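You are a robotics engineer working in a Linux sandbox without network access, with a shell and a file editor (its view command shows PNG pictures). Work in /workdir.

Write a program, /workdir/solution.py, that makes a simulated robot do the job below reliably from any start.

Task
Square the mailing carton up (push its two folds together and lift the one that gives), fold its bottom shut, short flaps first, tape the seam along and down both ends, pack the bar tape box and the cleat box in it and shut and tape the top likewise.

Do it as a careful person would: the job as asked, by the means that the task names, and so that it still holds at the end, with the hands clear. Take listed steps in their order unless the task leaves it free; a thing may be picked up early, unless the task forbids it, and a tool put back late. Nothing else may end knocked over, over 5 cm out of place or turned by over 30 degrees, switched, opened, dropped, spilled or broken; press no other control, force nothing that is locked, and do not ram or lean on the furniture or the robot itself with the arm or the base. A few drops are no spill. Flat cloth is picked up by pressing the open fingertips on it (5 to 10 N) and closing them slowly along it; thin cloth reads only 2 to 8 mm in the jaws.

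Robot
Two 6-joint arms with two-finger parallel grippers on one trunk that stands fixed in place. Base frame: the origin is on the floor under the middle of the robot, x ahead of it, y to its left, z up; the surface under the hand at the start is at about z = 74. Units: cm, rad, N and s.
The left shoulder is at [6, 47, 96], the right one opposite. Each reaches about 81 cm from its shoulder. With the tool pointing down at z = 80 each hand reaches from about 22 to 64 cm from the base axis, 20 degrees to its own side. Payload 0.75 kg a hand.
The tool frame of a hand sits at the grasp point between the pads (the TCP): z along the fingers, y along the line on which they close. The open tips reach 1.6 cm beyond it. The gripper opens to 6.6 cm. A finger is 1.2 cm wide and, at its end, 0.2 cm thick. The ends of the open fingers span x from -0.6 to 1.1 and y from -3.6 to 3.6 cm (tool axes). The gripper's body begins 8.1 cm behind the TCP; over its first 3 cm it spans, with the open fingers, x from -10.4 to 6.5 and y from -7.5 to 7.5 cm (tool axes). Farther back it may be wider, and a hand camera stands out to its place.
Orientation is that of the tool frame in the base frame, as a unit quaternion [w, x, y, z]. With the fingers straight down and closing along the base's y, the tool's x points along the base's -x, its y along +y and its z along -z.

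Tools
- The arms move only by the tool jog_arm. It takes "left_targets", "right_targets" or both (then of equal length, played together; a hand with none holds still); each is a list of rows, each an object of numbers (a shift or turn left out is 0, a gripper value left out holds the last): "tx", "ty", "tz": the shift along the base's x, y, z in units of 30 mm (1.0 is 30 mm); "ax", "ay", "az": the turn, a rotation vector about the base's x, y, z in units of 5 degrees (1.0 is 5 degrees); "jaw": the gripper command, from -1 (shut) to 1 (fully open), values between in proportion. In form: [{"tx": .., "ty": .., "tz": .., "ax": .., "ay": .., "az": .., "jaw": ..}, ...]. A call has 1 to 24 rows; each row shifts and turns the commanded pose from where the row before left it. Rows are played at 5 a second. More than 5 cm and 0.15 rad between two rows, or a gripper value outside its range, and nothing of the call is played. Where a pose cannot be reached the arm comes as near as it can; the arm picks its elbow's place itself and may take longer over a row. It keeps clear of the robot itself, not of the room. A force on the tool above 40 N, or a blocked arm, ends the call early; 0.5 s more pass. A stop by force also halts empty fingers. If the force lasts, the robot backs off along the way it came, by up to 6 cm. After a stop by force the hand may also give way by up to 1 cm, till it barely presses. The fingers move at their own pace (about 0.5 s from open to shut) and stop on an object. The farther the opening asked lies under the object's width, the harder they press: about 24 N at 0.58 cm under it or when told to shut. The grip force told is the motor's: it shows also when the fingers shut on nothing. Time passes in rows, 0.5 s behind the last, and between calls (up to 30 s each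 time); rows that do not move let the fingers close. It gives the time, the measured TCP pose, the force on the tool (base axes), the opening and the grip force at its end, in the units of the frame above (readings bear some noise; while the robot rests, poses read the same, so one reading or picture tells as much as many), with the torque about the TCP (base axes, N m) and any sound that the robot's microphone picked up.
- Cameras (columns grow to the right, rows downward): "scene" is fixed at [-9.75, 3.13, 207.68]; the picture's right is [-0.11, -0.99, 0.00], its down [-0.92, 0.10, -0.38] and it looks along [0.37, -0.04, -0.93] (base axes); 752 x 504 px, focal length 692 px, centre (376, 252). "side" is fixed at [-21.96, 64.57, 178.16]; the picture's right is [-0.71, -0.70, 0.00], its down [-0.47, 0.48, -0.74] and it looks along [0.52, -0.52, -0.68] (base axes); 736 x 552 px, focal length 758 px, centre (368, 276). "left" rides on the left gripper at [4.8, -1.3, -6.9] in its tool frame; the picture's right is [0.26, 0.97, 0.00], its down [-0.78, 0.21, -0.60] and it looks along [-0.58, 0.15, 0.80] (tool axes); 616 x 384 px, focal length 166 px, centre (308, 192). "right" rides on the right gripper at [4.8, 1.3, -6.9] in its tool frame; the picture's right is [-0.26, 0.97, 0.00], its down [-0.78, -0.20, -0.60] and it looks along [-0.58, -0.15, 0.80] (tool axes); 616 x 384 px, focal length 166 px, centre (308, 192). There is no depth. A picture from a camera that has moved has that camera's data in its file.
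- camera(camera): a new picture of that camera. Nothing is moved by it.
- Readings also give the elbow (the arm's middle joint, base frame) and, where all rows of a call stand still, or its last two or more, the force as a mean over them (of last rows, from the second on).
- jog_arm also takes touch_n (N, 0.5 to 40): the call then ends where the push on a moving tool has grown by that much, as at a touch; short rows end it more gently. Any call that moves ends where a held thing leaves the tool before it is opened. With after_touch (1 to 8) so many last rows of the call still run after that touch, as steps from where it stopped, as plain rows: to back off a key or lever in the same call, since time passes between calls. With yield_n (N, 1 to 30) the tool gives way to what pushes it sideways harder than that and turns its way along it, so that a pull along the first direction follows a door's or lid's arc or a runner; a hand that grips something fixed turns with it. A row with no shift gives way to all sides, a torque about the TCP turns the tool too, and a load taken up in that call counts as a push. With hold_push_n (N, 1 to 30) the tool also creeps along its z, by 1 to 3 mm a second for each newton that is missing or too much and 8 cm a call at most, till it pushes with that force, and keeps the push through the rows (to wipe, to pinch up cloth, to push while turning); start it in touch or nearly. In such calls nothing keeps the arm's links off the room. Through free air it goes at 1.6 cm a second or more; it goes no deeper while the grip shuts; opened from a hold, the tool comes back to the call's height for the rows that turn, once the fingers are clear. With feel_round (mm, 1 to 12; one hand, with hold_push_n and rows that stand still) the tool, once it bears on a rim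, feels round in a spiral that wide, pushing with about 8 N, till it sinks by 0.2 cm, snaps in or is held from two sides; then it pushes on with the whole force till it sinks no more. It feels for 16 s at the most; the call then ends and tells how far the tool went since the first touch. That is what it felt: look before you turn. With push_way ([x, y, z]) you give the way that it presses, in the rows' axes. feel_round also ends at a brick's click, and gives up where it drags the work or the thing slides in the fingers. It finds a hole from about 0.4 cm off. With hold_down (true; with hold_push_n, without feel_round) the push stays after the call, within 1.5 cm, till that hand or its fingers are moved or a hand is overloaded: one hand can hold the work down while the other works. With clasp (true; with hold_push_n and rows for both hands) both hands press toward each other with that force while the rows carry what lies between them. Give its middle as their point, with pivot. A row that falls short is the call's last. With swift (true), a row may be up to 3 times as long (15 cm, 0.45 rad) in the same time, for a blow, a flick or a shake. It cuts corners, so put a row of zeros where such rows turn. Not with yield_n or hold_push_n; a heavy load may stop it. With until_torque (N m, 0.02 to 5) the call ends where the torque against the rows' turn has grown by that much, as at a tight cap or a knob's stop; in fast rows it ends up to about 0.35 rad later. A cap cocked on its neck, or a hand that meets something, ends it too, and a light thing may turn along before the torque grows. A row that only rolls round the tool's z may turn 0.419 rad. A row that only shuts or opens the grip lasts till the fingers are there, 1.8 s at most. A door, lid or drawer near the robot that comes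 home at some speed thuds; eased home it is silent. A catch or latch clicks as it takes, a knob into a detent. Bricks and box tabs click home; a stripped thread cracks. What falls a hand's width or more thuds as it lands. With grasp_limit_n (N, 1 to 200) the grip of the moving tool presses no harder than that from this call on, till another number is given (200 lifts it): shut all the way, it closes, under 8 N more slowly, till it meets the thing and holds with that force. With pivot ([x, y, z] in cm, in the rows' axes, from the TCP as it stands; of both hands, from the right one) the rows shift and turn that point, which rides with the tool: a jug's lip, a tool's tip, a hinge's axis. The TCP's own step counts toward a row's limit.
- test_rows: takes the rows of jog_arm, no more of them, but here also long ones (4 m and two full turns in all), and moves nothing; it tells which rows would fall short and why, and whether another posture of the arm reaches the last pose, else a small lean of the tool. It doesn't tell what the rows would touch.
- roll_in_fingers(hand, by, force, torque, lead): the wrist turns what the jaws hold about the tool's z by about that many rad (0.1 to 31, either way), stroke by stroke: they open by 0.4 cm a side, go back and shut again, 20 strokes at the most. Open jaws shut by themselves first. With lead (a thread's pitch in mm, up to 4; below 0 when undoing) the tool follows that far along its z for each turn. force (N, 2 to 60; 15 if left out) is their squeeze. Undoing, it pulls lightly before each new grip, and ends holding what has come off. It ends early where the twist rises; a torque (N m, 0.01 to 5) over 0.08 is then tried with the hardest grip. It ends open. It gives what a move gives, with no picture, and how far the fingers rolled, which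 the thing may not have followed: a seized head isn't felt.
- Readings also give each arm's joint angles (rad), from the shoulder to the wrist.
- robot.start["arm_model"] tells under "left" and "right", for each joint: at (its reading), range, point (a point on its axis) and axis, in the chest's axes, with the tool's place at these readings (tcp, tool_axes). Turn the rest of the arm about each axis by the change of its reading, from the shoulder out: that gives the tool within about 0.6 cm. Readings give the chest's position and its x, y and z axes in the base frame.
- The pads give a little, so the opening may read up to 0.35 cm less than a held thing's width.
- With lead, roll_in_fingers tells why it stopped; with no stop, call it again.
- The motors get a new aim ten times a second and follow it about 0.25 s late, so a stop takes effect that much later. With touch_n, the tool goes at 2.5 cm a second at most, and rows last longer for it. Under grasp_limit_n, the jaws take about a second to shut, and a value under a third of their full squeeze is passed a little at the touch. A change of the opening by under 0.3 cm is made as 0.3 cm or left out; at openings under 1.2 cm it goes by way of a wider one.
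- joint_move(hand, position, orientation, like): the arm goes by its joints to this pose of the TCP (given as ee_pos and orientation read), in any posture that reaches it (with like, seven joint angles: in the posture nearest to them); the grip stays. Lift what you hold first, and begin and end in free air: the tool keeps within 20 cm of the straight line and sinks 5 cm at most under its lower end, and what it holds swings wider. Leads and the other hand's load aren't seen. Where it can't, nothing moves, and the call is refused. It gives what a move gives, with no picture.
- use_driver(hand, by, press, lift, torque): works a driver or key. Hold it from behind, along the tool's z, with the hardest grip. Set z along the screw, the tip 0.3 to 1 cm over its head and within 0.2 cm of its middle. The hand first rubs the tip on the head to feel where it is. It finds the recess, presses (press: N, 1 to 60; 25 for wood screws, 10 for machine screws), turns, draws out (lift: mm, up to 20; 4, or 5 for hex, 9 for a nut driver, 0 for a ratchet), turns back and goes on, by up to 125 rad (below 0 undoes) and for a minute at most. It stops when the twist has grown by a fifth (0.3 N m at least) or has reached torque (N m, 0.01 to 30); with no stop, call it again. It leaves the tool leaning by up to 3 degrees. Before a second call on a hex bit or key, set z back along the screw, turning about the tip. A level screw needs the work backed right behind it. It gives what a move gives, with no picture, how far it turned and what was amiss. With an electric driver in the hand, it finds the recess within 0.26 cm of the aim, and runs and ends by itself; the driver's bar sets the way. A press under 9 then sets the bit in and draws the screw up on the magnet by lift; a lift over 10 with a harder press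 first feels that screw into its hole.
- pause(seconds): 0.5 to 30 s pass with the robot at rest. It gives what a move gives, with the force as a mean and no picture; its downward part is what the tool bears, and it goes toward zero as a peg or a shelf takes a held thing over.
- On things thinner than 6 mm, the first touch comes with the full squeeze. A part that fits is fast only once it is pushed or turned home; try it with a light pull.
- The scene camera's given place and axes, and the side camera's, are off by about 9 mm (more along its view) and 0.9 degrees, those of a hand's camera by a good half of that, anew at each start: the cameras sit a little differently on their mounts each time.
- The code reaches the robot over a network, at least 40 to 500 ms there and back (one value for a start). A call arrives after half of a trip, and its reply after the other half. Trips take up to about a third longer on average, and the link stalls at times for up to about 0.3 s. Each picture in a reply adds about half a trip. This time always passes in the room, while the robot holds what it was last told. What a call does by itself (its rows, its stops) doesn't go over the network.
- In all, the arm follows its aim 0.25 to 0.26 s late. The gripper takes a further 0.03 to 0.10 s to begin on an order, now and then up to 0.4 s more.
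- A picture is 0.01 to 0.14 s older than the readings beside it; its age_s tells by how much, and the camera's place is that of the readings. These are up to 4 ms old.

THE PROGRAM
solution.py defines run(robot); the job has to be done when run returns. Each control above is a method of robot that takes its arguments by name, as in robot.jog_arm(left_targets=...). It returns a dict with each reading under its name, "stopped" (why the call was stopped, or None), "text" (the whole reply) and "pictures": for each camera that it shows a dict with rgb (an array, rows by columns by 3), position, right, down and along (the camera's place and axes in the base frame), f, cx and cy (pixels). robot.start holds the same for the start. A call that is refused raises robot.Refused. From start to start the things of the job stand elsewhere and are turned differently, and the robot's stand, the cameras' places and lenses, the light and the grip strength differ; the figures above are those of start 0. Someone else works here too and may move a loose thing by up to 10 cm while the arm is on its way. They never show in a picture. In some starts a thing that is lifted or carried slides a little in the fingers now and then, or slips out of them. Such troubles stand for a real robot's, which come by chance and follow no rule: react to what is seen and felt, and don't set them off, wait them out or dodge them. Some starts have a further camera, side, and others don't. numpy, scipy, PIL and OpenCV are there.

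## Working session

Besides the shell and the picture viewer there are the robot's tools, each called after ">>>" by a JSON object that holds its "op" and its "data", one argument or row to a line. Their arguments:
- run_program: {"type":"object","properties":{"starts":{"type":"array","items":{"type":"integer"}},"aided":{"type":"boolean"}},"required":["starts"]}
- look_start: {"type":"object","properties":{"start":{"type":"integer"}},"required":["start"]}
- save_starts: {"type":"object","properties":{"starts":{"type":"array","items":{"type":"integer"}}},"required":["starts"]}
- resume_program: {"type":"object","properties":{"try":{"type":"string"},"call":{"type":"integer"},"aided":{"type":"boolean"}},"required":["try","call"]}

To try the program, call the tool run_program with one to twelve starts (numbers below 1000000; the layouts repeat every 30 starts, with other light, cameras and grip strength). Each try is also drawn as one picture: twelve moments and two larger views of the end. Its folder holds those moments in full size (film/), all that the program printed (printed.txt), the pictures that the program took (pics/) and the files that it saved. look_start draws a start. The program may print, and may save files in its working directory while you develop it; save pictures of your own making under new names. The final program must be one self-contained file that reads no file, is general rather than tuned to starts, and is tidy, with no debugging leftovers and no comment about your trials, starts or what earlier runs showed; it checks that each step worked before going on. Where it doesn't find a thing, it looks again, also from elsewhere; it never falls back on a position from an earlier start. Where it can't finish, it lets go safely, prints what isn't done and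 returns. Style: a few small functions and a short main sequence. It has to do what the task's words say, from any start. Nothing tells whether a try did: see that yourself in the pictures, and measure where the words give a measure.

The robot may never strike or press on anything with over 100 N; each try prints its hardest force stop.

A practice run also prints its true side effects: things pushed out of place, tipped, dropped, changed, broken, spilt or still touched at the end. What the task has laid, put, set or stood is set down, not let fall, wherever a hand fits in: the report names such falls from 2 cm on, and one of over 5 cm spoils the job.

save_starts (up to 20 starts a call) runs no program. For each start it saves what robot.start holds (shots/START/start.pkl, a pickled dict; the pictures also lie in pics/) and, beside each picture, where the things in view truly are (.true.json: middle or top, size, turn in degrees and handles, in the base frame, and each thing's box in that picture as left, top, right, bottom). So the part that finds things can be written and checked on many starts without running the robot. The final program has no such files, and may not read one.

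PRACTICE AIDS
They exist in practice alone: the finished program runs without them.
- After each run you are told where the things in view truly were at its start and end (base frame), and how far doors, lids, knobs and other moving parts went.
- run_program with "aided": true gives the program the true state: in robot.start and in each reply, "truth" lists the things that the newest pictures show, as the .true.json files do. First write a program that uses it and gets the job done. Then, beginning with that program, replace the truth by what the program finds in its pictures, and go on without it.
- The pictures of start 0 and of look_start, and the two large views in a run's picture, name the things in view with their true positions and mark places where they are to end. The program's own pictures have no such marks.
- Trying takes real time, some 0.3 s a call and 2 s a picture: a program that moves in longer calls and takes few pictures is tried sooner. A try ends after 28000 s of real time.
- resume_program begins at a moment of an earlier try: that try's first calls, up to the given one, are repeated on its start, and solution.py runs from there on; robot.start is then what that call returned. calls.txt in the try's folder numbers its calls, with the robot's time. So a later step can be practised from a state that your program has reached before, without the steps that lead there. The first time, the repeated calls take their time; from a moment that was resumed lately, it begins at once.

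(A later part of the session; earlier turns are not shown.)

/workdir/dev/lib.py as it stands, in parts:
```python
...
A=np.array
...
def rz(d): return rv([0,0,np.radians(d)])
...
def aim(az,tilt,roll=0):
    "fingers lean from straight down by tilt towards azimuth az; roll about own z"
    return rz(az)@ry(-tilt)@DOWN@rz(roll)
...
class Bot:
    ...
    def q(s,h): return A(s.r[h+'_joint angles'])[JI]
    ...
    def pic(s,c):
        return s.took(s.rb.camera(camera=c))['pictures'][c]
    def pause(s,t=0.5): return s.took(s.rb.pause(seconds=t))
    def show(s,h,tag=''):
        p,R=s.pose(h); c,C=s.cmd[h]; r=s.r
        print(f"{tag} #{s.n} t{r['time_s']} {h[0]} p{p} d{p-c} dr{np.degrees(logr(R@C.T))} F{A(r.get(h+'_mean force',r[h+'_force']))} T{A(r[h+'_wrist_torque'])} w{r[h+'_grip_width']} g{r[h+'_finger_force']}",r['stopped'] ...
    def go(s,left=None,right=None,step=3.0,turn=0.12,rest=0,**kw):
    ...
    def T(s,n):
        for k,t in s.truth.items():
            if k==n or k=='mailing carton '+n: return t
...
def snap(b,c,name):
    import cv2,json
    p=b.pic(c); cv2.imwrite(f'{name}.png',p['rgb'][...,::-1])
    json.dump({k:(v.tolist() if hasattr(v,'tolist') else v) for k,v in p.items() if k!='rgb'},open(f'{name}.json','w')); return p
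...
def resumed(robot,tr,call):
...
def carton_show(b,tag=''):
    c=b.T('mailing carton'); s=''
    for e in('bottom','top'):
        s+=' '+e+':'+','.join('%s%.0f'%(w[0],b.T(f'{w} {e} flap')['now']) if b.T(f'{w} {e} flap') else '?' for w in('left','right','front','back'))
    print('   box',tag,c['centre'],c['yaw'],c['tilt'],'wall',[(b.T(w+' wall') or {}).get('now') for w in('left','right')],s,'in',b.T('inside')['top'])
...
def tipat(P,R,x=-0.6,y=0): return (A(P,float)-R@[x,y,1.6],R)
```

```bash
cd /workdir; cat dev/lib.py; cat dev/st1.py; ls runs
```

```text
import numpy as np, pickle, os
from scipy.spatial.transform import Rotation as Rot
np.set_printoptions(precision=2,suppress=True,linewidth=200)
A=np.array
def unit(v): v=A(v,float); return v/np.linalg.norm(v)
def rv(v): return Rot.from_rotvec(v).as_matrix()
def rx(d): return rv([np.radians(d),0,0])
def ry(d): return rv([0,np.radians(d),0])
def rz(d): return rv([0,0,np.radians(d)])
def logr(R): return Rot.from_matrix(R).as_rotvec()
def quat2R(q): return Rot.from_quat([q[1],q[2],q[3],q[0]]).as_matrix()
def R2quat(R): q=Rot.from_matrix(R).as_quat(); return [float(q[3]),*map(float,q[:3])]
DOWN=np.diag([-1.,1,-1])
def frame(z,y):
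    z=unit(z); y=unit(A(y,float)-z*np.dot(y,z)); return np.column_stack([np.cross(y,z),y,z])
def aim(az,tilt,roll=0):
    "fingers lean from straight down by tilt towards azimuth az; roll about own z"
    return rz(az)@ry(-tilt)@DOWN@rz(roll)
JI=[0,1,3,4,5,6]
class Kin:
    def __init__(s,m,chest=(0,0,96)):
        s.at=A(m['at'])[JI]; s.rng=A(m['range'])[JI]; s.pt=A(m['point'])[JI]+chest; s.ax=A(m['axis'])[JI]
        s.ax/=np.linalg.norm(s.ax,axis=1)[:,None]
        s.tcp=A(m['tcp'])+chest; s.R0=Rot.from_matrix(A(m['tool_axes']).T).as_matrix()
    def fk(s,q,full=False):
        R=np.eye(3); t=np.zeros(3); P=[];X=[]
        Rs=Rot.from_rotvec(s.ax*(A(q)-s.at)[:,None]).as_matrix()
        for i in range(6):
            P.append(R@s.pt[i]+t); X.append(R@s.ax[i])
            t=t+R@(s.pt[i]-Rs[i]@s.pt[i]); R=R@Rs[i]
        p=R@s.tcp+t
        return (p,R@s.R0,A(P),A(X)) if full else (p,R@s.R0)
    def jac(s,q):
        p,R,P,X=s.fk(q,True); return np.vstack([np.cross(X,p-P).T,X.T])
    def ik(s,p,R,q0,n=60):
        q=A(q0,float)
        for _ in range(n):
            p1,R1,P,X=s.fk(q,True)
            e=np.r_[p-p1,20*logr(R@R1.T)]
            if np.linalg.norm(e)<0.02: break
            J=np.vstack([np.cross(X,p1-P).T,20*X.T])
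            d=np.linalg.solve(J.T@J+1.0*np.eye(6),J.T@e)
            q=np.clip(q+d*min(1,0.3/np.abs(d).max()),s.rng[:,0],s.rng[:,1])
        return q,np.linalg.norm(e)
class Bot:
    def __init__(s,robot):
        s.rb=robot; s.r=robot.start; s.log=[]
        s.cmd={h:s.pose(h) for h in('left','right')}
        s.truth={}; s.note(s.r); s.n=0
    def note(s,r):
        for t in r.get('truth') or []: s.truth[t['name']]=t
    def pose(s,h): return A(s.r[h+'_ee_pos'],float),quat2R(s.r[h+'_orientation'])
    def q(s,h): return A(s.r[h+'_joint angles'])[JI]
    def took(s,r):
        s.note(r); s.n+=1
        if 'time_s' in r: s.r=r
        s.log.append({k:v for k,v in r.items() if k not in('pictures',)}|{'cmd':dict(s.cmd)})
        return r
    def pic(s,c):
        return s.took(s.rb.camera(camera=c))['pictures'][c]
    def pause(s,t=0.5): return s.took(s.rb.pause(seconds=t))
    def show(s,h,tag=''):
        p,R=s.pose(h); c,C=s.cmd[h]; r=s.r
        print(f"{tag} #{s.n} t{r['time_s']} {h[0]} p{p} d{p-c} dr{np.degrees(logr(R@C.T))} F{A(r.get(h+'_mean force',r[h+'_force']))} T{A(r[h+'_wrist_torque'])} w{r[h+'_grip_width']} g{r[h+'_finger_force']}",r['stopped'] or '', r.get('sound',''))
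    def go(s,left=None,right=None,step=3.0,turn=0.12,rest=0,**kw):
        "left/right: (p,R[,jaw]) or list of these; equal list lengths"
        W={h:(w if isinstance(w,list) else [w]) for h,w in(('left',left),('right',right)) if w is not None}
        n=max(map(len,W.values())); rows={h:[] for h in W}; poses={h:[] for h in W}
        cur={h:s.cmd[h] for h in W}
        for i in range(n):
            seg={}
            for h,w in W.items():
                t=w[min(i,len(w)-1)]; p0,R0=cur[h]
                p=p0 if t[0] is None else A(t[0],float); R=R0 if t[1] is None else t[1]
                seg[h]=(p-p0,logr(R@R0.T),t[2] if len(t)>2 else None)
            k=max(1,*[int(np.ceil(max(np.linalg.norm(d)/step,np.linalg.norm(w)/turn)-1e-6)) for d,w,_ in seg.values()])
            for h,(d,w,j) in seg.items():
                for _ in range(k):
                    row=dict(zip(('tx','ty','tz','ax','ay','az'),map(float,np.r_[d/k/3,np.degrees(w/k)/5])))
                    if j is not None: row['jaw']=float(j)
                    cur[h]=(cur[h][0]+d/k,rv(w/k)@cur[h][1]); rows[h].append(row); poses[h].append(cur[h])
        for h in W:
            rows[h]+=[{'tx':0.0}]*rest; poses[h]+=[cur[h]]*rest
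        N=len(next(iter(rows.values())))
        for a in range(0,N,24):
            r=s.rb.jog_arm(**{h+'_targets':rows[h][a:a+24] for h in W},**kw)
            for h in W: s.cmd[h]=poses[h][min(a+24,N)-1]
            s.took(r)
            if r['stopped']:
                for h in W: s.cmd[h]=s.pose(h)
                print('STOP',r['stopped'][:90])
                if 'touch_n' not in kw: raise Stop()
                break
        return r
    def jaw(s,h,v,**kw): return s.go(**{h:(None,None,v)},**kw)
    def by(s,h,d,**kw): return s.go(**{h:(s.cmd[h][0]+d,None)},**kw)
    def save(s): pickle.dump(s.log,open('log.pkl','wb'))
    def T(s,n):
        for k,t in s.truth.items():
            if k==n or k=='mailing carton '+n: return t
def wid(w): return w/3.3-1
def snap(b,c,name):
    import cv2,json
    p=b.pic(c); cv2.imwrite(f'{name}.png',p['rgb'][...,::-1])
    json.dump({k:(v.tolist() if hasattr(v,'tolist') else v) for k,v in p.items() if k!='rgb'},open(f'{name}.json','w')); return p
def gun_show(b,tag=''):
    g=b.T('red tape gun'); p,R=b.pose('right'); c=A(g['centre']); h=A(g['handles'][0])
    print('   gun',tag,c,g['yaw'],g['tilt'],g['foot_top_z'],'in tool: c',R.T@(c-p),'h',R.T@(h-p),'dir',R.T@(c-h))
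def gun_show(b,tag=''):
    g=b.T('red tape gun'); p,R=b.pose('right'); c=A(g['centre']); h=A(g['handles'][0]); d=R.T@(c-h)
    print('   gun',tag,c,g['yaw'],g['tilt'],g['foot_top_z'],'h_tool',R.T@(h-p),'beta %.0f side %.0f'%(np.degrees(np.arctan2(-d[0],d[2])),np.degrees(np.arcsin(d[1]/np.linalg.norm(d)))-10.5))
def resumed(robot,tr,call):
    "Bot that goes on from call number `call` of the try tr"
    import glob
    L=pickle.load(open(glob.glob(f'/workdir/runs/{tr}*/log.pkl')[0],'rb'))[:call]
    b=Bot.__new__(Bot); b.rb=robot; b.log=L; b.n=call; b.truth={}
    for r in L:
        b.note(r)
        if 'time_s' in r: b.r=r
    b.cmd=dict(L[-1]['cmd']); return b
def carton_show(b,tag=''):
    c=b.T('mailing carton'); s=''
    for e in('bottom','top'):
        s+=' '+e+':'+','.join('%s%.0f'%(w[0],b.T(f'{w} {e} flap')['now']) if b.T(f'{w} {e} flap') else '?' for w in('left','right','front','back'))
    print('   box',tag,c['centre'],c['yaw'],c['tilt'],'wall',[(b.T(w+' wall') or {}).get('now') for w in('left','right')],s,'in',b.T('inside')['top'])
def quiet():
    import sys; sys.stdout=open('log.txt','w',buffering=1)
class Stop(Exception): pass
def wrap(a,p=360): return (a+p/2)%p-p/2
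def main(fn):
    def run(robot):
        quiet(); B=[]
        try: fn(robot,B)
        except Stop as e: print('STOPPED',e)
        finally: B[0].save()
    return run
def tipat(P,R,x=-0.6,y=0): return (A(P,float)-R@[x,y,1.6],R)
from lib import *
def move_box(b,name,xy,yaw=0):
    t=b.T(name); c=A(t['centre']); a=wrap(t['yaw']+30,180)-30; p=A([c[0],c[1],75.9 if c[2]<76 else 76.8]); up=A([0,0,9])
    b.go(left=(p+up,rz(a)@DOWN,1)); b.go(left=(p,None),step=1.5); b.jaw('left',-1,rest=4,grasp_limit_n=10); b.show('left')
    b.go(left=[(p+up,None),(A([*xy,p[2]])+up,rz(yaw)@DOWN)]); b.go(left=([*xy,p[2]+0.2],None),step=1.5); b.jaw('left',1,rest=2); b.by('left',up); print(b.T(name))
def drag(b,xy,yaw):
    c=b.T('mailing carton'); C=rz(c['yaw']); p=A([*c['centre'][:2],76.0])+C@[6,0,0]; q=A([*xy,76.0])+rz(yaw)@[6,0,0]
    b.go(right=(p+[0,0,8],rz(c['yaw']+90)@DOWN,1)); b.go(right=(p-[0,0,1],None),step=1.5); b.show('right')
    b.go(right=(q-[0,0,1],rz(yaw+90)@DOWN),step=1.2,turn=0.05); b.show('right'); b.by('right',[0,0,8]); carton_show(b)
003_start0
004_start0
005_start0
006_start0
007_start0
008_start0
009_start0
010_start0
011_start0
012_start0
013_start0
014_start0
015_start0
```

```bash
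cd /workdir; cat solution.py; cat dev/vis.py; cat dev/mm.py; cat shots/0/pics/*scene*.true.json | head -150
```

```text
import sys; sys.path.insert(0,'/workdir/dev')
from st1 import *
@main
def run(robot,B):
    b=resumed(robot,'010',19); B.append(b)
    for tl,tr in((-3,-6),(-8,-14),(0,0)):
        b.pic('scene'); c=b.T('mailing carton'); C=rz(c['yaw']); o=A([*c['centre'][:2],74.0]); yaw=c['yaw']
        RL=aim(yaw,tl); RR=aim(yaw+180,tr); print('TILT',tl,tr)
        def L(X,z): return tipat(o+C@[X,0,z],RL,-0.6)
        def Rr(X,z): return tipat(o+C@[X,0,z],RR,-0.6)
        b.go(left=(*L(-10.5,6),1),right=(*Rr(26,6),1)); 
        b.go(left=L(-10.5,-0.6),right=Rr(26.5,-0.2),step=1.5); b.show('left'); b.show('right')
        b.go(right=Rr(20.5,-0.2),step=0.5); b.show('right'); carton_show(b)
        b.go(right=Rr(20,2.5),step=0.5); b.show('right'); carton_show(b)
        try:
          for i in range(7):
            b.go(right=(b.cmd['right'][0]+[0,1,0],None),step=0.4,rest=2); b.show('right'); carton_show(b)
            if b.T('left wall')['now']>5: return
        except Stop: pass
        b.go(right=Rr(24,1)); b.go(right=Rr(26,6),left=L(-11,6))
import numpy as np, cv2, json
from lib import *
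def loadpic(f):
    d=json.load(open(f[:-4]+'.json')); d={k:(A(v,float) if isinstance(v,list) else v) for k,v in d.items()}
    d['rgb']=cv2.imread(f)[...,::-1].copy(); return d
def proj(c,P):
    d=A(P,float)-c['position']; z=d@c['along']
    return np.stack([c['cx']+c['f']*(d@c['right'])/z,c['cy']+c['f']*(d@c['down'])/z],-1)
def ray(c,uv):
    uv=A(uv,float); return c['along']+((uv[...,:1]-c['cx'])*c['right']+(uv[...,1:]-c['cy'])*c['down'])/c['f']
def hit(c,uv,z):
    d=ray(c,uv); return c['position']+d*((z-c['position'][2])/d[...,2:])
def ortho(c,o,R,xr,yr,s,grid=True):
    X,Y=np.meshgrid(np.arange(*xr,1/s),np.arange(yr[1],yr[0],-1/s))
    uv=proj(c,o+X[...,None]*R[:,0]+Y[...,None]*R[:,1]).astype('f4')-0.5
    im=cv2.remap(c['rgb'],uv[...,0],uv[...,1],cv2.INTER_CUBIC)
    if grid:
        for x in range(int(np.ceil(xr[0])),int(xr[1])+1):
            for y in range(int(np.ceil(yr[0])),int(yr[1])+1):
                big=x%5==0 and y%5==0; p=(int((x-xr[0])*s),int((yr[1]-y)*s))
                cv2.circle(im,p,2 if big else 1,(0,0,255),-1)
                if big: cv2.putText(im,f'{x},{y}',p,0,0.4,(0,0,255),1)
    return im
def out(ims,cols=1,f='/workdir/m.png'):
    H=max(i.shape[0] for i in ims); W=max(i.shape[1] for i in ims)
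    ims=[cv2.copyMakeBorder(i,0,H-i.shape[0],0,W-i.shape[1],0) for i in ims]
    while len(ims)%cols: ims.append(np.zeros_like(ims[0]))
    cv2.imwrite(f,np.vstack([np.hstack(ims[i:i+cols]) for i in range(0,len(ims),cols)])[...,::-1])
#!/usr/bin/env python3
"mm.py out scale cols files... (file may be name:x0,y0,x1,y1)"
import sys,cv2,numpy as np
out,sc,cols=sys.argv[1],float(sys.argv[2]),int(sys.argv[3]); ims=[]
for f in sys.argv[4:]:
    n,*c=f.split(':'); im=cv2.imread(n)
    if c: x0,y0,x1,y1=map(int,c[0].split(',')); im=im[y0:y1,x0:x1]
    im=cv2.resize(im,None,fx=sc,fy=sc,interpolation=cv2.INTER_CUBIC if sc>1 else cv2.INTER_AREA)
    cv2.putText(im,n.split('/')[-1][:-4],(3,14),0,0.5,(0,255,255),1); ims.append(im)
H=max(i.shape[0] for i in ims); W=max(i.shape[1] for i in ims)
ims=[cv2.copyMakeBorder(i,0,H-i.shape[0],0,W-i.shape[1],0) for i in ims]
while len(ims)%cols: ims.append(np.zeros_like(ims[0]))
cv2.imwrite(out,np.vstack([np.hstack(ims[i:i+cols]) for i in range(0,len(ims),cols)]))
{"time_s": 0.0, "things": [{"name": "mailing carton", "centre": [41.3, -16.9, 74.2], "size": [20.0, 10.1, 0.4], "yaw": -82.0, "tilt": 0, "foot_top_z": [74.0, 74.3]}, {"name": "bar tape box", "centre": [52.0, 17.0, 76.5], "size": [11.0, 5.2, 5.0], "yaw": -90.0, "tilt": 0, "foot_top_z": [74.0, 79.0], "box": [244, 204, 289, 239]}, {"name": "mailing carton inside", "top": [36.9, -17.6, 81.3], "size": [18.8, 12.8], "yaw": -82.0}, {"name": "cleat box", "centre": [36.8, 11.1, 75.5], "size": [9.5, 4.8, 3.0], "yaw": -38.0, "tilt": 0, "foot_top_z": [74.0, 77.0], "box": [284, 269, 330, 316]}, {"name": "mailing carton back wall", "centre": [43.4, -30.7, 75.1], "moves": "turns", "axis": [-0.99, -0.15, 0.0], "pivot": [44.9, -40.6, 74.9], "now": 178.0, "shut_open": [90.0, 0.0], "box": [452, 206, 559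, 273]}, {"name": "mailing carton back top flap", "centre": [52.0, -29.5, 75.1], "handles": [[54.7, -29.1, 75.1]], "moves": "turns", "axis": [-0.15, 0.99, 0.0], "pivot": [48.4, -30.0, 75.1], "now": 0.0, "shut_open": [90.0, 0.0], "box": [443, 178, 540, 228]}, {"name": "mailing carton back bottom flap", "centre": [34.9, -32.0, 75.1], "handles": [[32.7, -35.6, 75.1]], "moves": "turns", "axis": [0.15, -0.99, 0.0], "pivot": [38.4, -31.5, 75.1], "now": 0.0, "shut_open": [90.0, 0.0], "box": [468, 249, 570, 304]}, {"name": "red tape gun", "centre": [47.2, -49.8, 76.9], "size": [30.7, 12.5, 5.8], "yaw": 15.0, "tilt": 0, "foot_top_z": [74.0, 79.8], "handles": [[38.6, -53.9, 76.9]], "box": [552, 149, 642, 273]}, {"name": "mailing carton front top flap", "centre": [49.9, -15.6, 74.2], "handles": [[52.6, -15.2, 74.2]], "moves": "turns", "axis": [0.15, -0.99, 0.0], "pivot": [46.4, -16.2, 74.2], "now": 0.0, "shut_open": [90.0, 0.0], "box": [380, 200, 453, 244]}, {"name": "mailing carton left wall", "centre": [40.9, -13.9, 74.8], "moves": "turns", "axis": [-0.99, -0.15, 0.0], "pivot": [41.9, -20.8, 74.9], "now": 2.0, "shut_open": [90.0, 0.0], "box": [388, 230, 466, 288]}, {"name": "mailing carton left top flap", "centre": [49.1, -12.7, 74.8], "handles": [[51.8, -12.3, 74.8]], "moves": "turns", "axis": [-0.15, 0.99, -0.03], "pivot": [45.5, -13.2, 74.8], "now": 0.0, "shut_open": [90.0, 0.0], "box": [381, 201, 451, 246]}, {"name": "mailing carton front bottom flap", "centre": [32.8, -18.2, 74.2], "handles": [[29.6, -15.4, 74.2]], "moves": "turns", "axis": [-0.15, 0.99, 0.0], "pivot": [36.3, -17.6, 74.2], "now": 0.0, "shut_open": [90.0, 0.0], "box": [403, 273, 504, 322]}, {"name": "mailing carton left bottom flap", "centre": [32.8, -15.1, 74.8], "handles": [[30.4, -17.8, 74.9]], "moves": "turns",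 "axis": [0.15, -0.99, 0.03], "pivot": [36.3, -14.6, 74.8], "now": 0.0, "shut_open": [90.0, 0.0], "box": [402, 271, 476, 320]}, {"name": "derailleur leaflet", "centre": [78.9, -38.0, 87.3], "size": [42.0, 19.3, 26.5], "yaw": -90.0, "tilt": 0, "foot_top_z": [74.0, 100.5], "box": [411, 0, 628, 140]}]}
```

View /workdir/start0/pics/000_side.png

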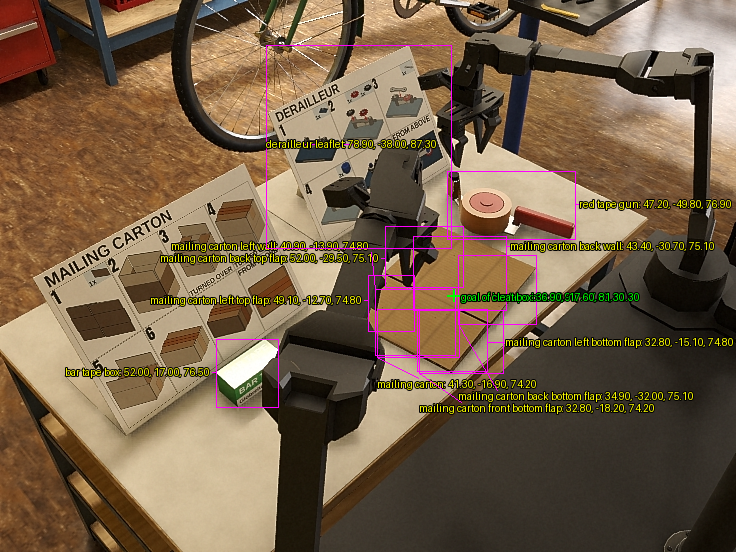

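```bash
cd /workdir; cat runs/015_start0/log.txt | cut -c1-220 | head -60; cat runs/014_start0/log.txt | cut -c1-220 | head -40
```

```text
TILT -3 -6
 #22 t50.2 l p[42.92  6.98 75.71] d[-0.2   0.57  0.68] dr[-0.03  1.64  0.15] F[-1.3  1.7  9.4] T[ 0.17 -0.08  0.06] w6.55 g0.0  
 #22 t50.2 r p[ 44.26 -31.33  76.07] d[-0.18  0.18  0.62] dr[1.36 1.03 0.22] F[1.1 1.2 3. ] T[ 0.01  0.03 -0.03] w6.61 g0.0  
 #23 t53.5 r p[ 43.95 -27.39  75.8 ] d[-0.28 -1.87  0.35] dr[-0.12  2.08 -0.97] F[-11.5 -12.1  10. ] T[ 0.14 -0.39  0.23] w6.58 g0.0  
   box  [43.5, -3.1, 74.2] -88.0 0 wall [2.0, None]  bottom:l0,?,f0,b0 top:l0,?,f0,b0 in [39.1, -3.3, 81.4]
 #24 t55.6 r p[ 43.94 -27.33  77.08] d[-0.27 -2.31 -1.07] dr[-0.87  3.09 -1.59] F[ 0.  -7.1 -6.5] T[-0.05 -0.22  0.1 ] w6.61 g0.0  
   box  [43.5, -3.1, 74.5] -88.0 2 wall [2.0, None]  bottom:l0,?,f0,b0 top:l0,?,f0,b0 in [39.1, -3.0, 81.7]
 #25 t57.4 r p[ 44.16 -27.27  77.48] d[-0.05 -3.25 -0.67] dr[-1.27  3.01 -1.43] F[ -7.39 -15.61  -0.3 ] T[ 0.09 -0.11  0.49] w6.61 g0.0  
   box  [43.6, -3.1, 74.7] -88.0 3 wall [2.0, None]  bottom:l0,?,f0,b0 top:l0,?,f0,b0 in [39.2, -2.9, 81.8]
 #26 t59.3 r p[ 44.6  -27.04  77.9 ] d[ 0.39 -4.02 -0.25] dr[-1.67  2.74 -1.74] F[-10.56 -20.33   3.14] T[ 0.03 -0.08  0.62] w6.61 g0.0  
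   box  [43.9, -2.9, 74.8] -88.0 3 wall [2.0, None]  bottom:l0,?,f0,b0 top:l0,?,f0,b0 in [39.5, -2.6, 81.9]
 #27 t61.1 r p[ 44.94 -26.74  77.83] d[ 0.73 -4.72 -0.32] dr[-2.    2.72 -2.14] F[-10.68 -23.29   3.15] T[ 0.03 -0.03  0.67] w6.61 g0.1  
   box  [44.2, -2.5, 74.7] -87.0 3 wall [2.0, None]  bottom:l0,?,f0,b0 top:l0,?,f0,b0 in [39.7, -2.3, 81.9]
 #28 t63.1 r p[ 45.3  -26.36  77.73] d[ 1.09 -5.34 -0.42] dr[-2.57  2.76 -2.63] F[-11.21 -26.     3.32] T[ 0.04 -0.07  0.82] w6.61 g0.0  
   box  [44.5, -2.2, 74.7] -87.0 3 wall [2.0, None]  bottom:l0,?,f0,b0 top:l0,?,f0,b0 in [40.0, -2.0, 81.9]
 #29 t64.9 r p[ 45.71 -26.02  77.62] d[ 1.5  -6.   -0.53] dr[-2.98  2.83 -2.88] F[-11.44 -28.62   3.29] T[ 0.02 -0.05  0.9 ] w6.61 g0.2  
   box  [44.7, -1.8, 74.7] -87.0 3 wall [2.0, None]  bottom:l0,?,f0,b0 top:l0,?,f0,b0 in [40.3, -1.7, 81.8]
 #30 t66.8 r p[ 45.98 -25.76  77.58] d[ 1.77 -6.74 -0.57] dr[-3.29  2.8  -3.28] F[-11.06 -30.69   3.27] T[ 0.04 -0.08  0.94] w6.61 g0.1  
   box  [45.0, -1.5, 74.7] -87.0 3 wall [2.0, None]  bottom:l0,?,f0,b0 top:l0,?,f0,b0 in [40.5, -1.4, 81.8]
STOP stopped in row 5 (right hand): the arm was blocked (hand on something outside); the comman
TILT -8 -14
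 #36 t75.4 l p[46.05 11.9  76.51] d[1.32 2.14 1.44] dr[0.75 0.69 1.35] F[-1.1  0.9  2.5] T[ 0.05  0.18 -0.04] w6.61 g0.1  
 #36 t75.4 r p[ 46.89 -27.43  76.23] d[0.19 0.33 0.73] dr[ 0.53 -0.58  0.17] F[1.  1.3 2.4] T[ 0.    0.09 -0.01] w6.61 g0.1  
 #37 t78.6 r p[ 46.47 -22.32  75.77] d[ 0.09 -0.55  0.27] dr[-0.21 -0.2   0.04] F[-6.9 -6.6  2.2] T[ 0.01 -0.1   0.1 ] w6.61 g0.0  
   box  [45.0, 1.9, 74.2] -87.0 0 wall [2.0, None]  bottom:l0,?,f0,b0 top:l0,?,f0,b0 in [40.5, 1.7, 81.4]
 #38 t80.7 r p[ 46.15 -21.93  77.04] d[-0.21 -0.66 -1.16] dr[-1.07  1.04 -0.27] F[ 0.7 -0.5 -4.7] T[ 0.04 -0.12 -0.03] w6.61 g0.1  
   box  [45.0, 2.0, 74.2] -87.0 0 wall [2.0, None]  bottom:l0,?,f0,b0 top:l0,?,f0,b0 in [40.5, 1.8, 81.3]
 #39 t82.6 r p[ 46.46 -20.72  77.93] d[ 0.1  -0.45 -0.27] dr[-0.38  0.13  0.17] F[-4.77 -4.37 -0.16] T[ 0.01 -0.07  0.11] w6.61 g0.1  
   box  [45.0, 2.0, 74.2] -87.0 0 wall [2.0, None]  bottom:l0,?,f0,b0 top:l0,?,f0,b0 in [40.5, 1.8, 81.3]
 #40 t84.5 r p[ 46.59 -19.7   78.38] d[ 0.23 -0.43  0.18] dr[-0.22 -0.18  0.21] F[-7.52 -7.27  2.21] T[-0.01 -0.11  0.13] w6.61 g0.1  
   box  [45.0, 2.0, 74.2] -87.0 0 wall [2.0, None]  bottom:l0,?,f0,b0 top:l0,?,f0,b0 in [40.5, 1.8, 81.3]
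 #41 t86.3 r p[ 46.52 -18.7   78.32] d[ 0.16 -0.43  0.12] dr[-0.22 -0.18  0.21] F[-8.35 -7.55  2.11] T[ 0.03 -0.07  0.12] w6.61 g0.0  
   box  [45.0, 2.0, 74.2] -87.0 0 wall [2.0, None]  bottom:l0,?,f0,b0 top:l0,?,f0,b0 in [40.5, 1.8, 81.3]
 #42 t88.3 r p[ 46.57 -17.78  78.24] d[ 0.21 -0.51  0.04] dr[-0.22 -0.18  0.21] F[-8.17 -8.    2.27] T[ 0.01 -0.1   0.1 ] w6.61 g0.0  
   box  [45.0, 2.0, 74.2] -87.0 0 wall [2.0, None]  bottom:l0,?,f0,b0 top:l0,?,f0,b0 in [40.5, 1.8, 81.3]
 #43 t90.2 r p[ 46.58 -16.73  78.28] d[ 0.22 -0.46  0.08] dr[-0.21 -0.34  0.23] F[-8.81 -8.22  2.26] T[ 0.02 -0.05  0.16] w6.61 g0.1  
   box  [45.0, 2.0, 74.2] -87.0 0 wall [2.0, None]  bottom:l0,?,f0,b0 top:l0,?,f0,b0 in [40.5, 1.8, 81.3]
 #44 t92.0 r p[ 46.65 -15.69  78.2 ] d[ 0.29 -0.42  0.  ] dr[-0.3  -0.26  0.3 ] F[-8.17 -8.06  1.9 ] T[ 0.   -0.07  0.12] w6.61 g0.1  
   box  [45.0, 2.0, 74.2] -87.0 0 wall [2.0, None]  bottom:l0,?,f0,b0 top:l0,?,f0,b0 in [40.5, 1.8, 81.3]
 #45 t94.0 r p[ 46.58 -14.75  78.28] d[ 0.22 -0.48  0.08] dr[-0.3  -0.26  0.3 ] F[-8.98 -9.37  1.96] T[ 0.04 -0.05  0.15] w6.61 g0.1  
   box  [45.0, 2.0, 74.2] -87.0 0 wall [2.0, None]  bottom:l0,?,f0,b0 top:l0,?,f0,b0 in [40.5, 1.8, 81.3]
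TILT 0 0
 #50 t101.0 l p[47.82  9.47 76.52] d[1.23 2.27 1.52] dr[0.98 0.96 1.49] F[ 1.1 -0.4  2.8] T[0.09 0.07 0.06] w6.61 g0.0  
 #50 t101.0 r p[ 46.22 -30.8   76.12] d[0.29 0.2  0.72] dr[ 0.24 -0.57  0.03] F[1.5 1.2 2.9] T[-0.08  0.07 -0.03] w6.61 g0.2  
 #51 t104.3 r p[ 46.   -25.56  75.66] d[-0.03 -0.56  0.26] dr[-0.16  0.   -0.3 ] F[-8.1 -5.9  3.7] T[ 0.08 -0.1   0.03] w6.61 g0.0  
   box  [46.5, -1.2, 74.2] -91.0 0 wall [2.0, None]  bottom:l0,?,f0,b0 top:l0,?,f-0,b0 in [42.1, -1.1, 81.4]
 #52 t106.3 r p[ 45.68 -25.08  77.17] d[-0.36 -0.58 -0.93] dr[-0.8  1.3 -0.3] F[ 0.4 -1.3 -5.1] T[ 0.04 -0.07  0.07] w6.61 g0.2  
   box  [46.5, -1.1, 74.2] -91.0 0 wall [2.0, None]  bottom:l0,?,f0,b0 top:l0,?,f-0,b0 in [42.1, -1.0, 81.4]
 #53 t108.2 r p[ 45.81 -24.08  77.69] d[-0.23 -0.58 -0.41] dr[-0.64  0.82 -0.21] F[-3.03 -2.29 -2.06] T[ 0.03 -0.07  0.06] w6.61 g0.2  
   box  [46.5, -1.1, 74.2] -91.0 0 wall [2.0, None]  bottom:l0,?,f0,b0 top:l0,?,f-0,b0 in [42.1, -1.0, 81.4]
 #54 t110.1 r p[ 46.02 -23.01  78.2 ] d[-0.02 -0.51  0.1 ] dr[-0.16  0.16 -0.13] F[-6.76 -4.86  1.71] T[ 0.07 -0.04  0.06] w6.61 g0.0  
   box  [46.5, -1.1, 74.2] -91.0 0 wall [2.0, None]  bottom:l0,?,f0,b0 top:l0,?,f-0,b0 in [42.1, -1.0, 81.4]
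 #55 t112.0 r p[ 46.04 -21.99  78.3 ] d[-0.   -0.49  0.2 ] dr[-0.16  0.   -0.13] F[-7.13 -5.44  1.95] T[ 0.05 -0.07  0.03] w6.61 g0.1  
   box  [46.5, -1.1, 74.2] -91.0 0 wall [2.0, None]  bottom:l0,?,f0,b0 top:l0,?,f-0,b0 in [42.1, -1.0, 81.4]
 #56 t113.8 r p[ 46.01 -21.01  78.22] d[-0.03 -0.51  0.12] dr[-0.16  0.   -0.3 ] F[-7.78 -5.74  1.76] T[ 0.08 -0.02  0.06] w6.61 g0.1  
   box  [46.5, -1.1, 74.2] -91.0 0 wall [2.0, None]  bottom:l0,?,f0,b0 top:l0,?,f-0,b0 in [42.1, -1.0, 81.4]
 #57 t115.7 r p[ 46.02 -19.98  78.29] d[-0.02 -0.48  0.19] dr[-0.16  0.16 -0.13] F[-8.03 -5.51  1.78] T[ 0.09 -0.05  0.01] w6.61 g0.1  
   box  [46.5, -1.1, 74.2] -91.0 0 wall [2.0, None]  bottom:l0,?,f0,b0 top:l0,?,f-0,b0 in [42.1, -1.0, 81.4]
 #58 t117.6 r p[ 46.03 -18.98  78.31] d[-0.01 -0.48  0.21] dr[-0.16  0.   -0.3 ] F[-7.69 -6.13  2.29] T[0.08 0.   0.06] w6.61 g0.0  
   box  [46.5, -1.1, 74.2] -91.0 0 wall [2.0, None]  bottom:l0,?,f0,b0 top:l0,?,f-0,b0 in [42.1, -1.0, 81.4]
 #22 t53.6 l p[42.91  8.31 75.76] d[-0.17  0.82  0.66] dr[0.21 2.03 0.51] F[-9.4 10.3 10.7] T[ 0.01 -0.3   0.05] w6.5 g0.0  
 #22 t53.6 r p[ 44.19 -23.47  76.88] d[-0.11 -1.55  0.12] dr[-0.59 -0.23 -1.58] F[-7.1 -7.7  3. ] T[-0.02  0.04  0.07] w6.61 g0.1  
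   box  [43.7, -1.8, 74.2] -88.0 0 wall [2.0, None]  bottom:l0,?,f0,b0 top:l0,?,f0,b0 in [39.2, -2.0, 81.3]
 #23 t56.1 l p[42.91  8.32 75.76] d[-0.17  0.83  0.66] dr[0.37 2.03 0.27] F[-8.2 10.3 10.5] T[-0.07 -0.25 -0.07] w6.5 g0.0  
 #23 t56.1 r p[ 44.14 -23.36  79.38] d[-0.15 -1.94 -1.08] dr[-1.3   0.84 -2.14] F[-0.1 -6.2 -5. ] T[-0.09 -0.16  0.  ] w6.61 g0.1  
   box  [43.6, -1.8, 74.9] -88.0 4 wall [2.0, None]  bottom:l0,?,f0,b0 top:l0,?,f0,b0 in [39.2, -1.4, 82.1]
 #24 t58.0 l p[42.91  8.32 75.75] d[-0.17  0.83  0.65] dr[0.37 2.03 0.51] F[-4.28  5.62 11.02] T[ 0.12 -0.13  0.17] w6.5 g0.1  
 #24 t58.0 r p[ 44.52 -23.32  79.61] d[ 0.23 -2.9  -0.85] dr[-1.66  0.58 -2.56] F[ -4.52 -12.88  -1.15] T[-0.2   0.    0.08] w6.61 g0.2  
   box  [43.7, -1.9, 75.0] -88.0 5 wall [2.0, None]  bottom:l0,?,f0,b0 top:l0,?,f0,b0 in [39.3, -1.4, 82.2]
 #25 t59.9 l p[42.93  8.34 75.75] d[-0.15  0.85  0.65] dr[0.37 2.03 0.27] F[-6.34  7.82 11.05] T[ 0.   -0.27  0.01] w6.5 g0.0  
 #25 t59.9 r p[ 44.34 -20.97  80.31] d[ 0.05 -1.55 -0.15] dr[-0.6   0.07 -1.86] F[-6.09 -9.66  1.81] T[-0.11 -0.01  0.1 ] w6.61 g0.0  
   box  [43.7, -1.7, 76.0] -88.0 11 wall [2.0, None]  bottom:l0,?,f0,b0 top:l0,?,f0,b0 in [39.2, -0.5, 83.1]
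 #26 t61.7 l p[42.93  8.33 75.75] d[-0.15  0.84  0.65] dr[0.45 1.95 0.27] F[-7.33  9.16 11.85] T[ 0.02 -0.29  0.11] w6.5 g0.0  
 #26 t61.7 r p[ 43.92 -19.35  80.49] d[-0.37 -0.93  0.03] dr[-0.34 -0.06 -0.83] F[-6.53 -6.91  2.78] T[0.04 0.03 0.12] w6.61 g0.1  
   box  [43.7, -1.6, 76.5] -88.0 14 wall [2.0, None]  bottom:l0,?,f0,b0 top:l0,?,f0,b0 in [39.2, -0.1, 83.5]
 #27 t63.7 l p[42.95  8.34 75.72] d[-0.13  0.85  0.62] dr[0.37 2.03 0.51] F[-6.64  8.99 10.89] T[ 0.08 -0.25  0.12] w6.5 g0.1  
 #27 t63.7 r p[ 44.36 -19.34  80.51] d[ 0.07 -1.92  0.05] dr[-0.7  -0.43 -0.8 ] F[-10.91 -15.01   6.32] T[ 0.83 -0.08  0.57] w6.61 g0.4  
   box  [43.8, -1.7, 76.6] -88.0 14 wall [2.0, None]  bottom:l0,?,f0,b0 top:l0,?,f0,b0 in [39.3, -0.1, 83.5]
 #28 t65.5 l p[43.04  8.41 75.72] d[-0.04  0.92  0.62] dr[0.45 1.95 0.68] F[-6.84  8.94 12.17] T[ 0.01 -0.26  0.23] w6.5 g0.0  
 #28 t65.5 r p[ 44.88 -19.25  80.58] d[ 0.59 -2.83  0.12] dr[-0.92 -0.68 -0.75] F[-12.73 -21.25   9.5 ] T[ 1.29 -0.11  1.08] w6.61 g0.1  
   box  [44.0, -1.6, 76.6] -87.0 14 wall [2.0, None]  bottom:l0,?,f0,b0 top:l0,?,f0,b0 in [39.5, -0.1, 83.6]
 #29 t67.4 l p[43.55  8.9  75.71] d[0.47 1.41 0.61] dr[0.62 1.63 1.  ] F[-5.1  10.09 11.26] T[-0.06 -0.33  0.17] w6.58 g0.0  
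 #29 t67.4 r p[ 45.36 -18.73  80.65] d[ 1.07 -3.31  0.19] dr[-0.92 -0.77 -1.83] F[-11.41 -21.48   8.93] T[ 1.26 -0.08  1.01] w6.61 g0.2  
   box  [44.5, -1.1, 76.6] -87.0 14 wall [2.0, None]  bottom:l0,?,f0,b0 top:l0,?,f0,b0 in [40.0, 0.4, 83.6]
 #30 t69.3 l p[43.77  9.11 75.71] d[0.69 1.62 0.61] dr[0.7  1.55 1.32] F[-4.4  10.25 12.61] T[-0.08 -0.45  0.19] w6.55 g0.1  
 #30 t69.3 r p[ 45.82 -18.5   80.64] d[ 1.53 -4.08  0.18] dr[-1.05 -1.16 -1.69] F[-12.63 -26.69  11.22] T[ 1.65 -0.01  1.46] w6.61 g0.3  
   box  [44.8, -0.9, 76.6] -87.0 14 wall [2.0, None]  bottom:l0,?,f0,b0 top:l0,?,f0,b0 in [40.3, 0.6, 83.6]
 #31 t71.3 l p[44.12  9.49 75.69] d[1.04 2.   0.59] dr[1.03 1.4  1.65] F[-3.35 11.07 12.54] T[-0.11 -0.4   0.08] w6.58 g0.1  
 #31 t71.3 r p[ 46.37 -18.09  80.71] d[ 2.08 -4.67  0.25] dr[-1.15 -1.44 -2.  ] F[-11.92 -29.6   12.76] T[ 1.9  -0.01  1.72] w6.61 g0.1  
   box  [45.2, -0.4, 76.6] -87.0 14 wall [2.0, None]  bottom:l0,?,f0,b0 top:l0,?,f0,b0 in [40.7, 1.1, 83.6]
```

```bash
cd /workdir; cat >> dev/lib.py <<'E'
def ramp(az,tilt,flip=False):
    "fingers lean towards az, jaws in the tilt plane; returns R and y of the lower finger's pad"
    R=aim(az,tilt,-90 if flip else 90); return R,(-3.3 if R[2,1]>0 else 3.3)
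E
cat > solution.py <<'E'
import sys; sys.path.insert(0,'/workdir/dev')
from st1 import *
@main
def run(robot,B):
    b=resumed(robot,'010',19); B.append(b)
    b.pic('scene'); c=b.T('mailing carton'); C=rz(c['yaw']); o=A([*c['centre'][:2],74.0]); yaw=c['yaw']
    W=lambda X,Y,z:o+C@[X,Y,z]
    RL=aim(yaw,25)
    b.go(left=(*tipat(W(-3,1,8),RL),1)); b.go(left=tipat(W(-3,1,-0.2),RL),step=1.5); b.show('left')
    RR,yy=ramp(yaw+90,50,False); print(RR,yy)
    Rr=lambda Y,z,X=19: tipat(W(X,Y,z),RR,0,yy)
    b.go(right=(*Rr(-15,8),1)); b.show('right'); print(b.q('right'))
    b.go(right=Rr(-15,-0.5),step=1.5); b.show('right'); snap(b,'right','r0'); snap(b,'side','s0')
    b.go(right=Rr(-9.5,-0.4),step=0.7); b.show('right'); carton_show(b); snap(b,'side','s1')
    for ang in (30,60,90):
        a=np.radians(ang)
        b.go(right=Rr(-5-4.5*np.cos(a)+0.5,0.5+4.5*np.sin(a)),step=1); b.show('right'); carton_show(b)
        b.go(right=Rr(-14,3),step=2); b.pause(2); carton_show(b,'released'); snap(b,'side',f's{ang}')
        b.go(right=Rr(-15,-0.5),step=1.5); b.go(right=Rr(-9.5,-0.4),step=0.7)
E
```

```text
(no output)
```

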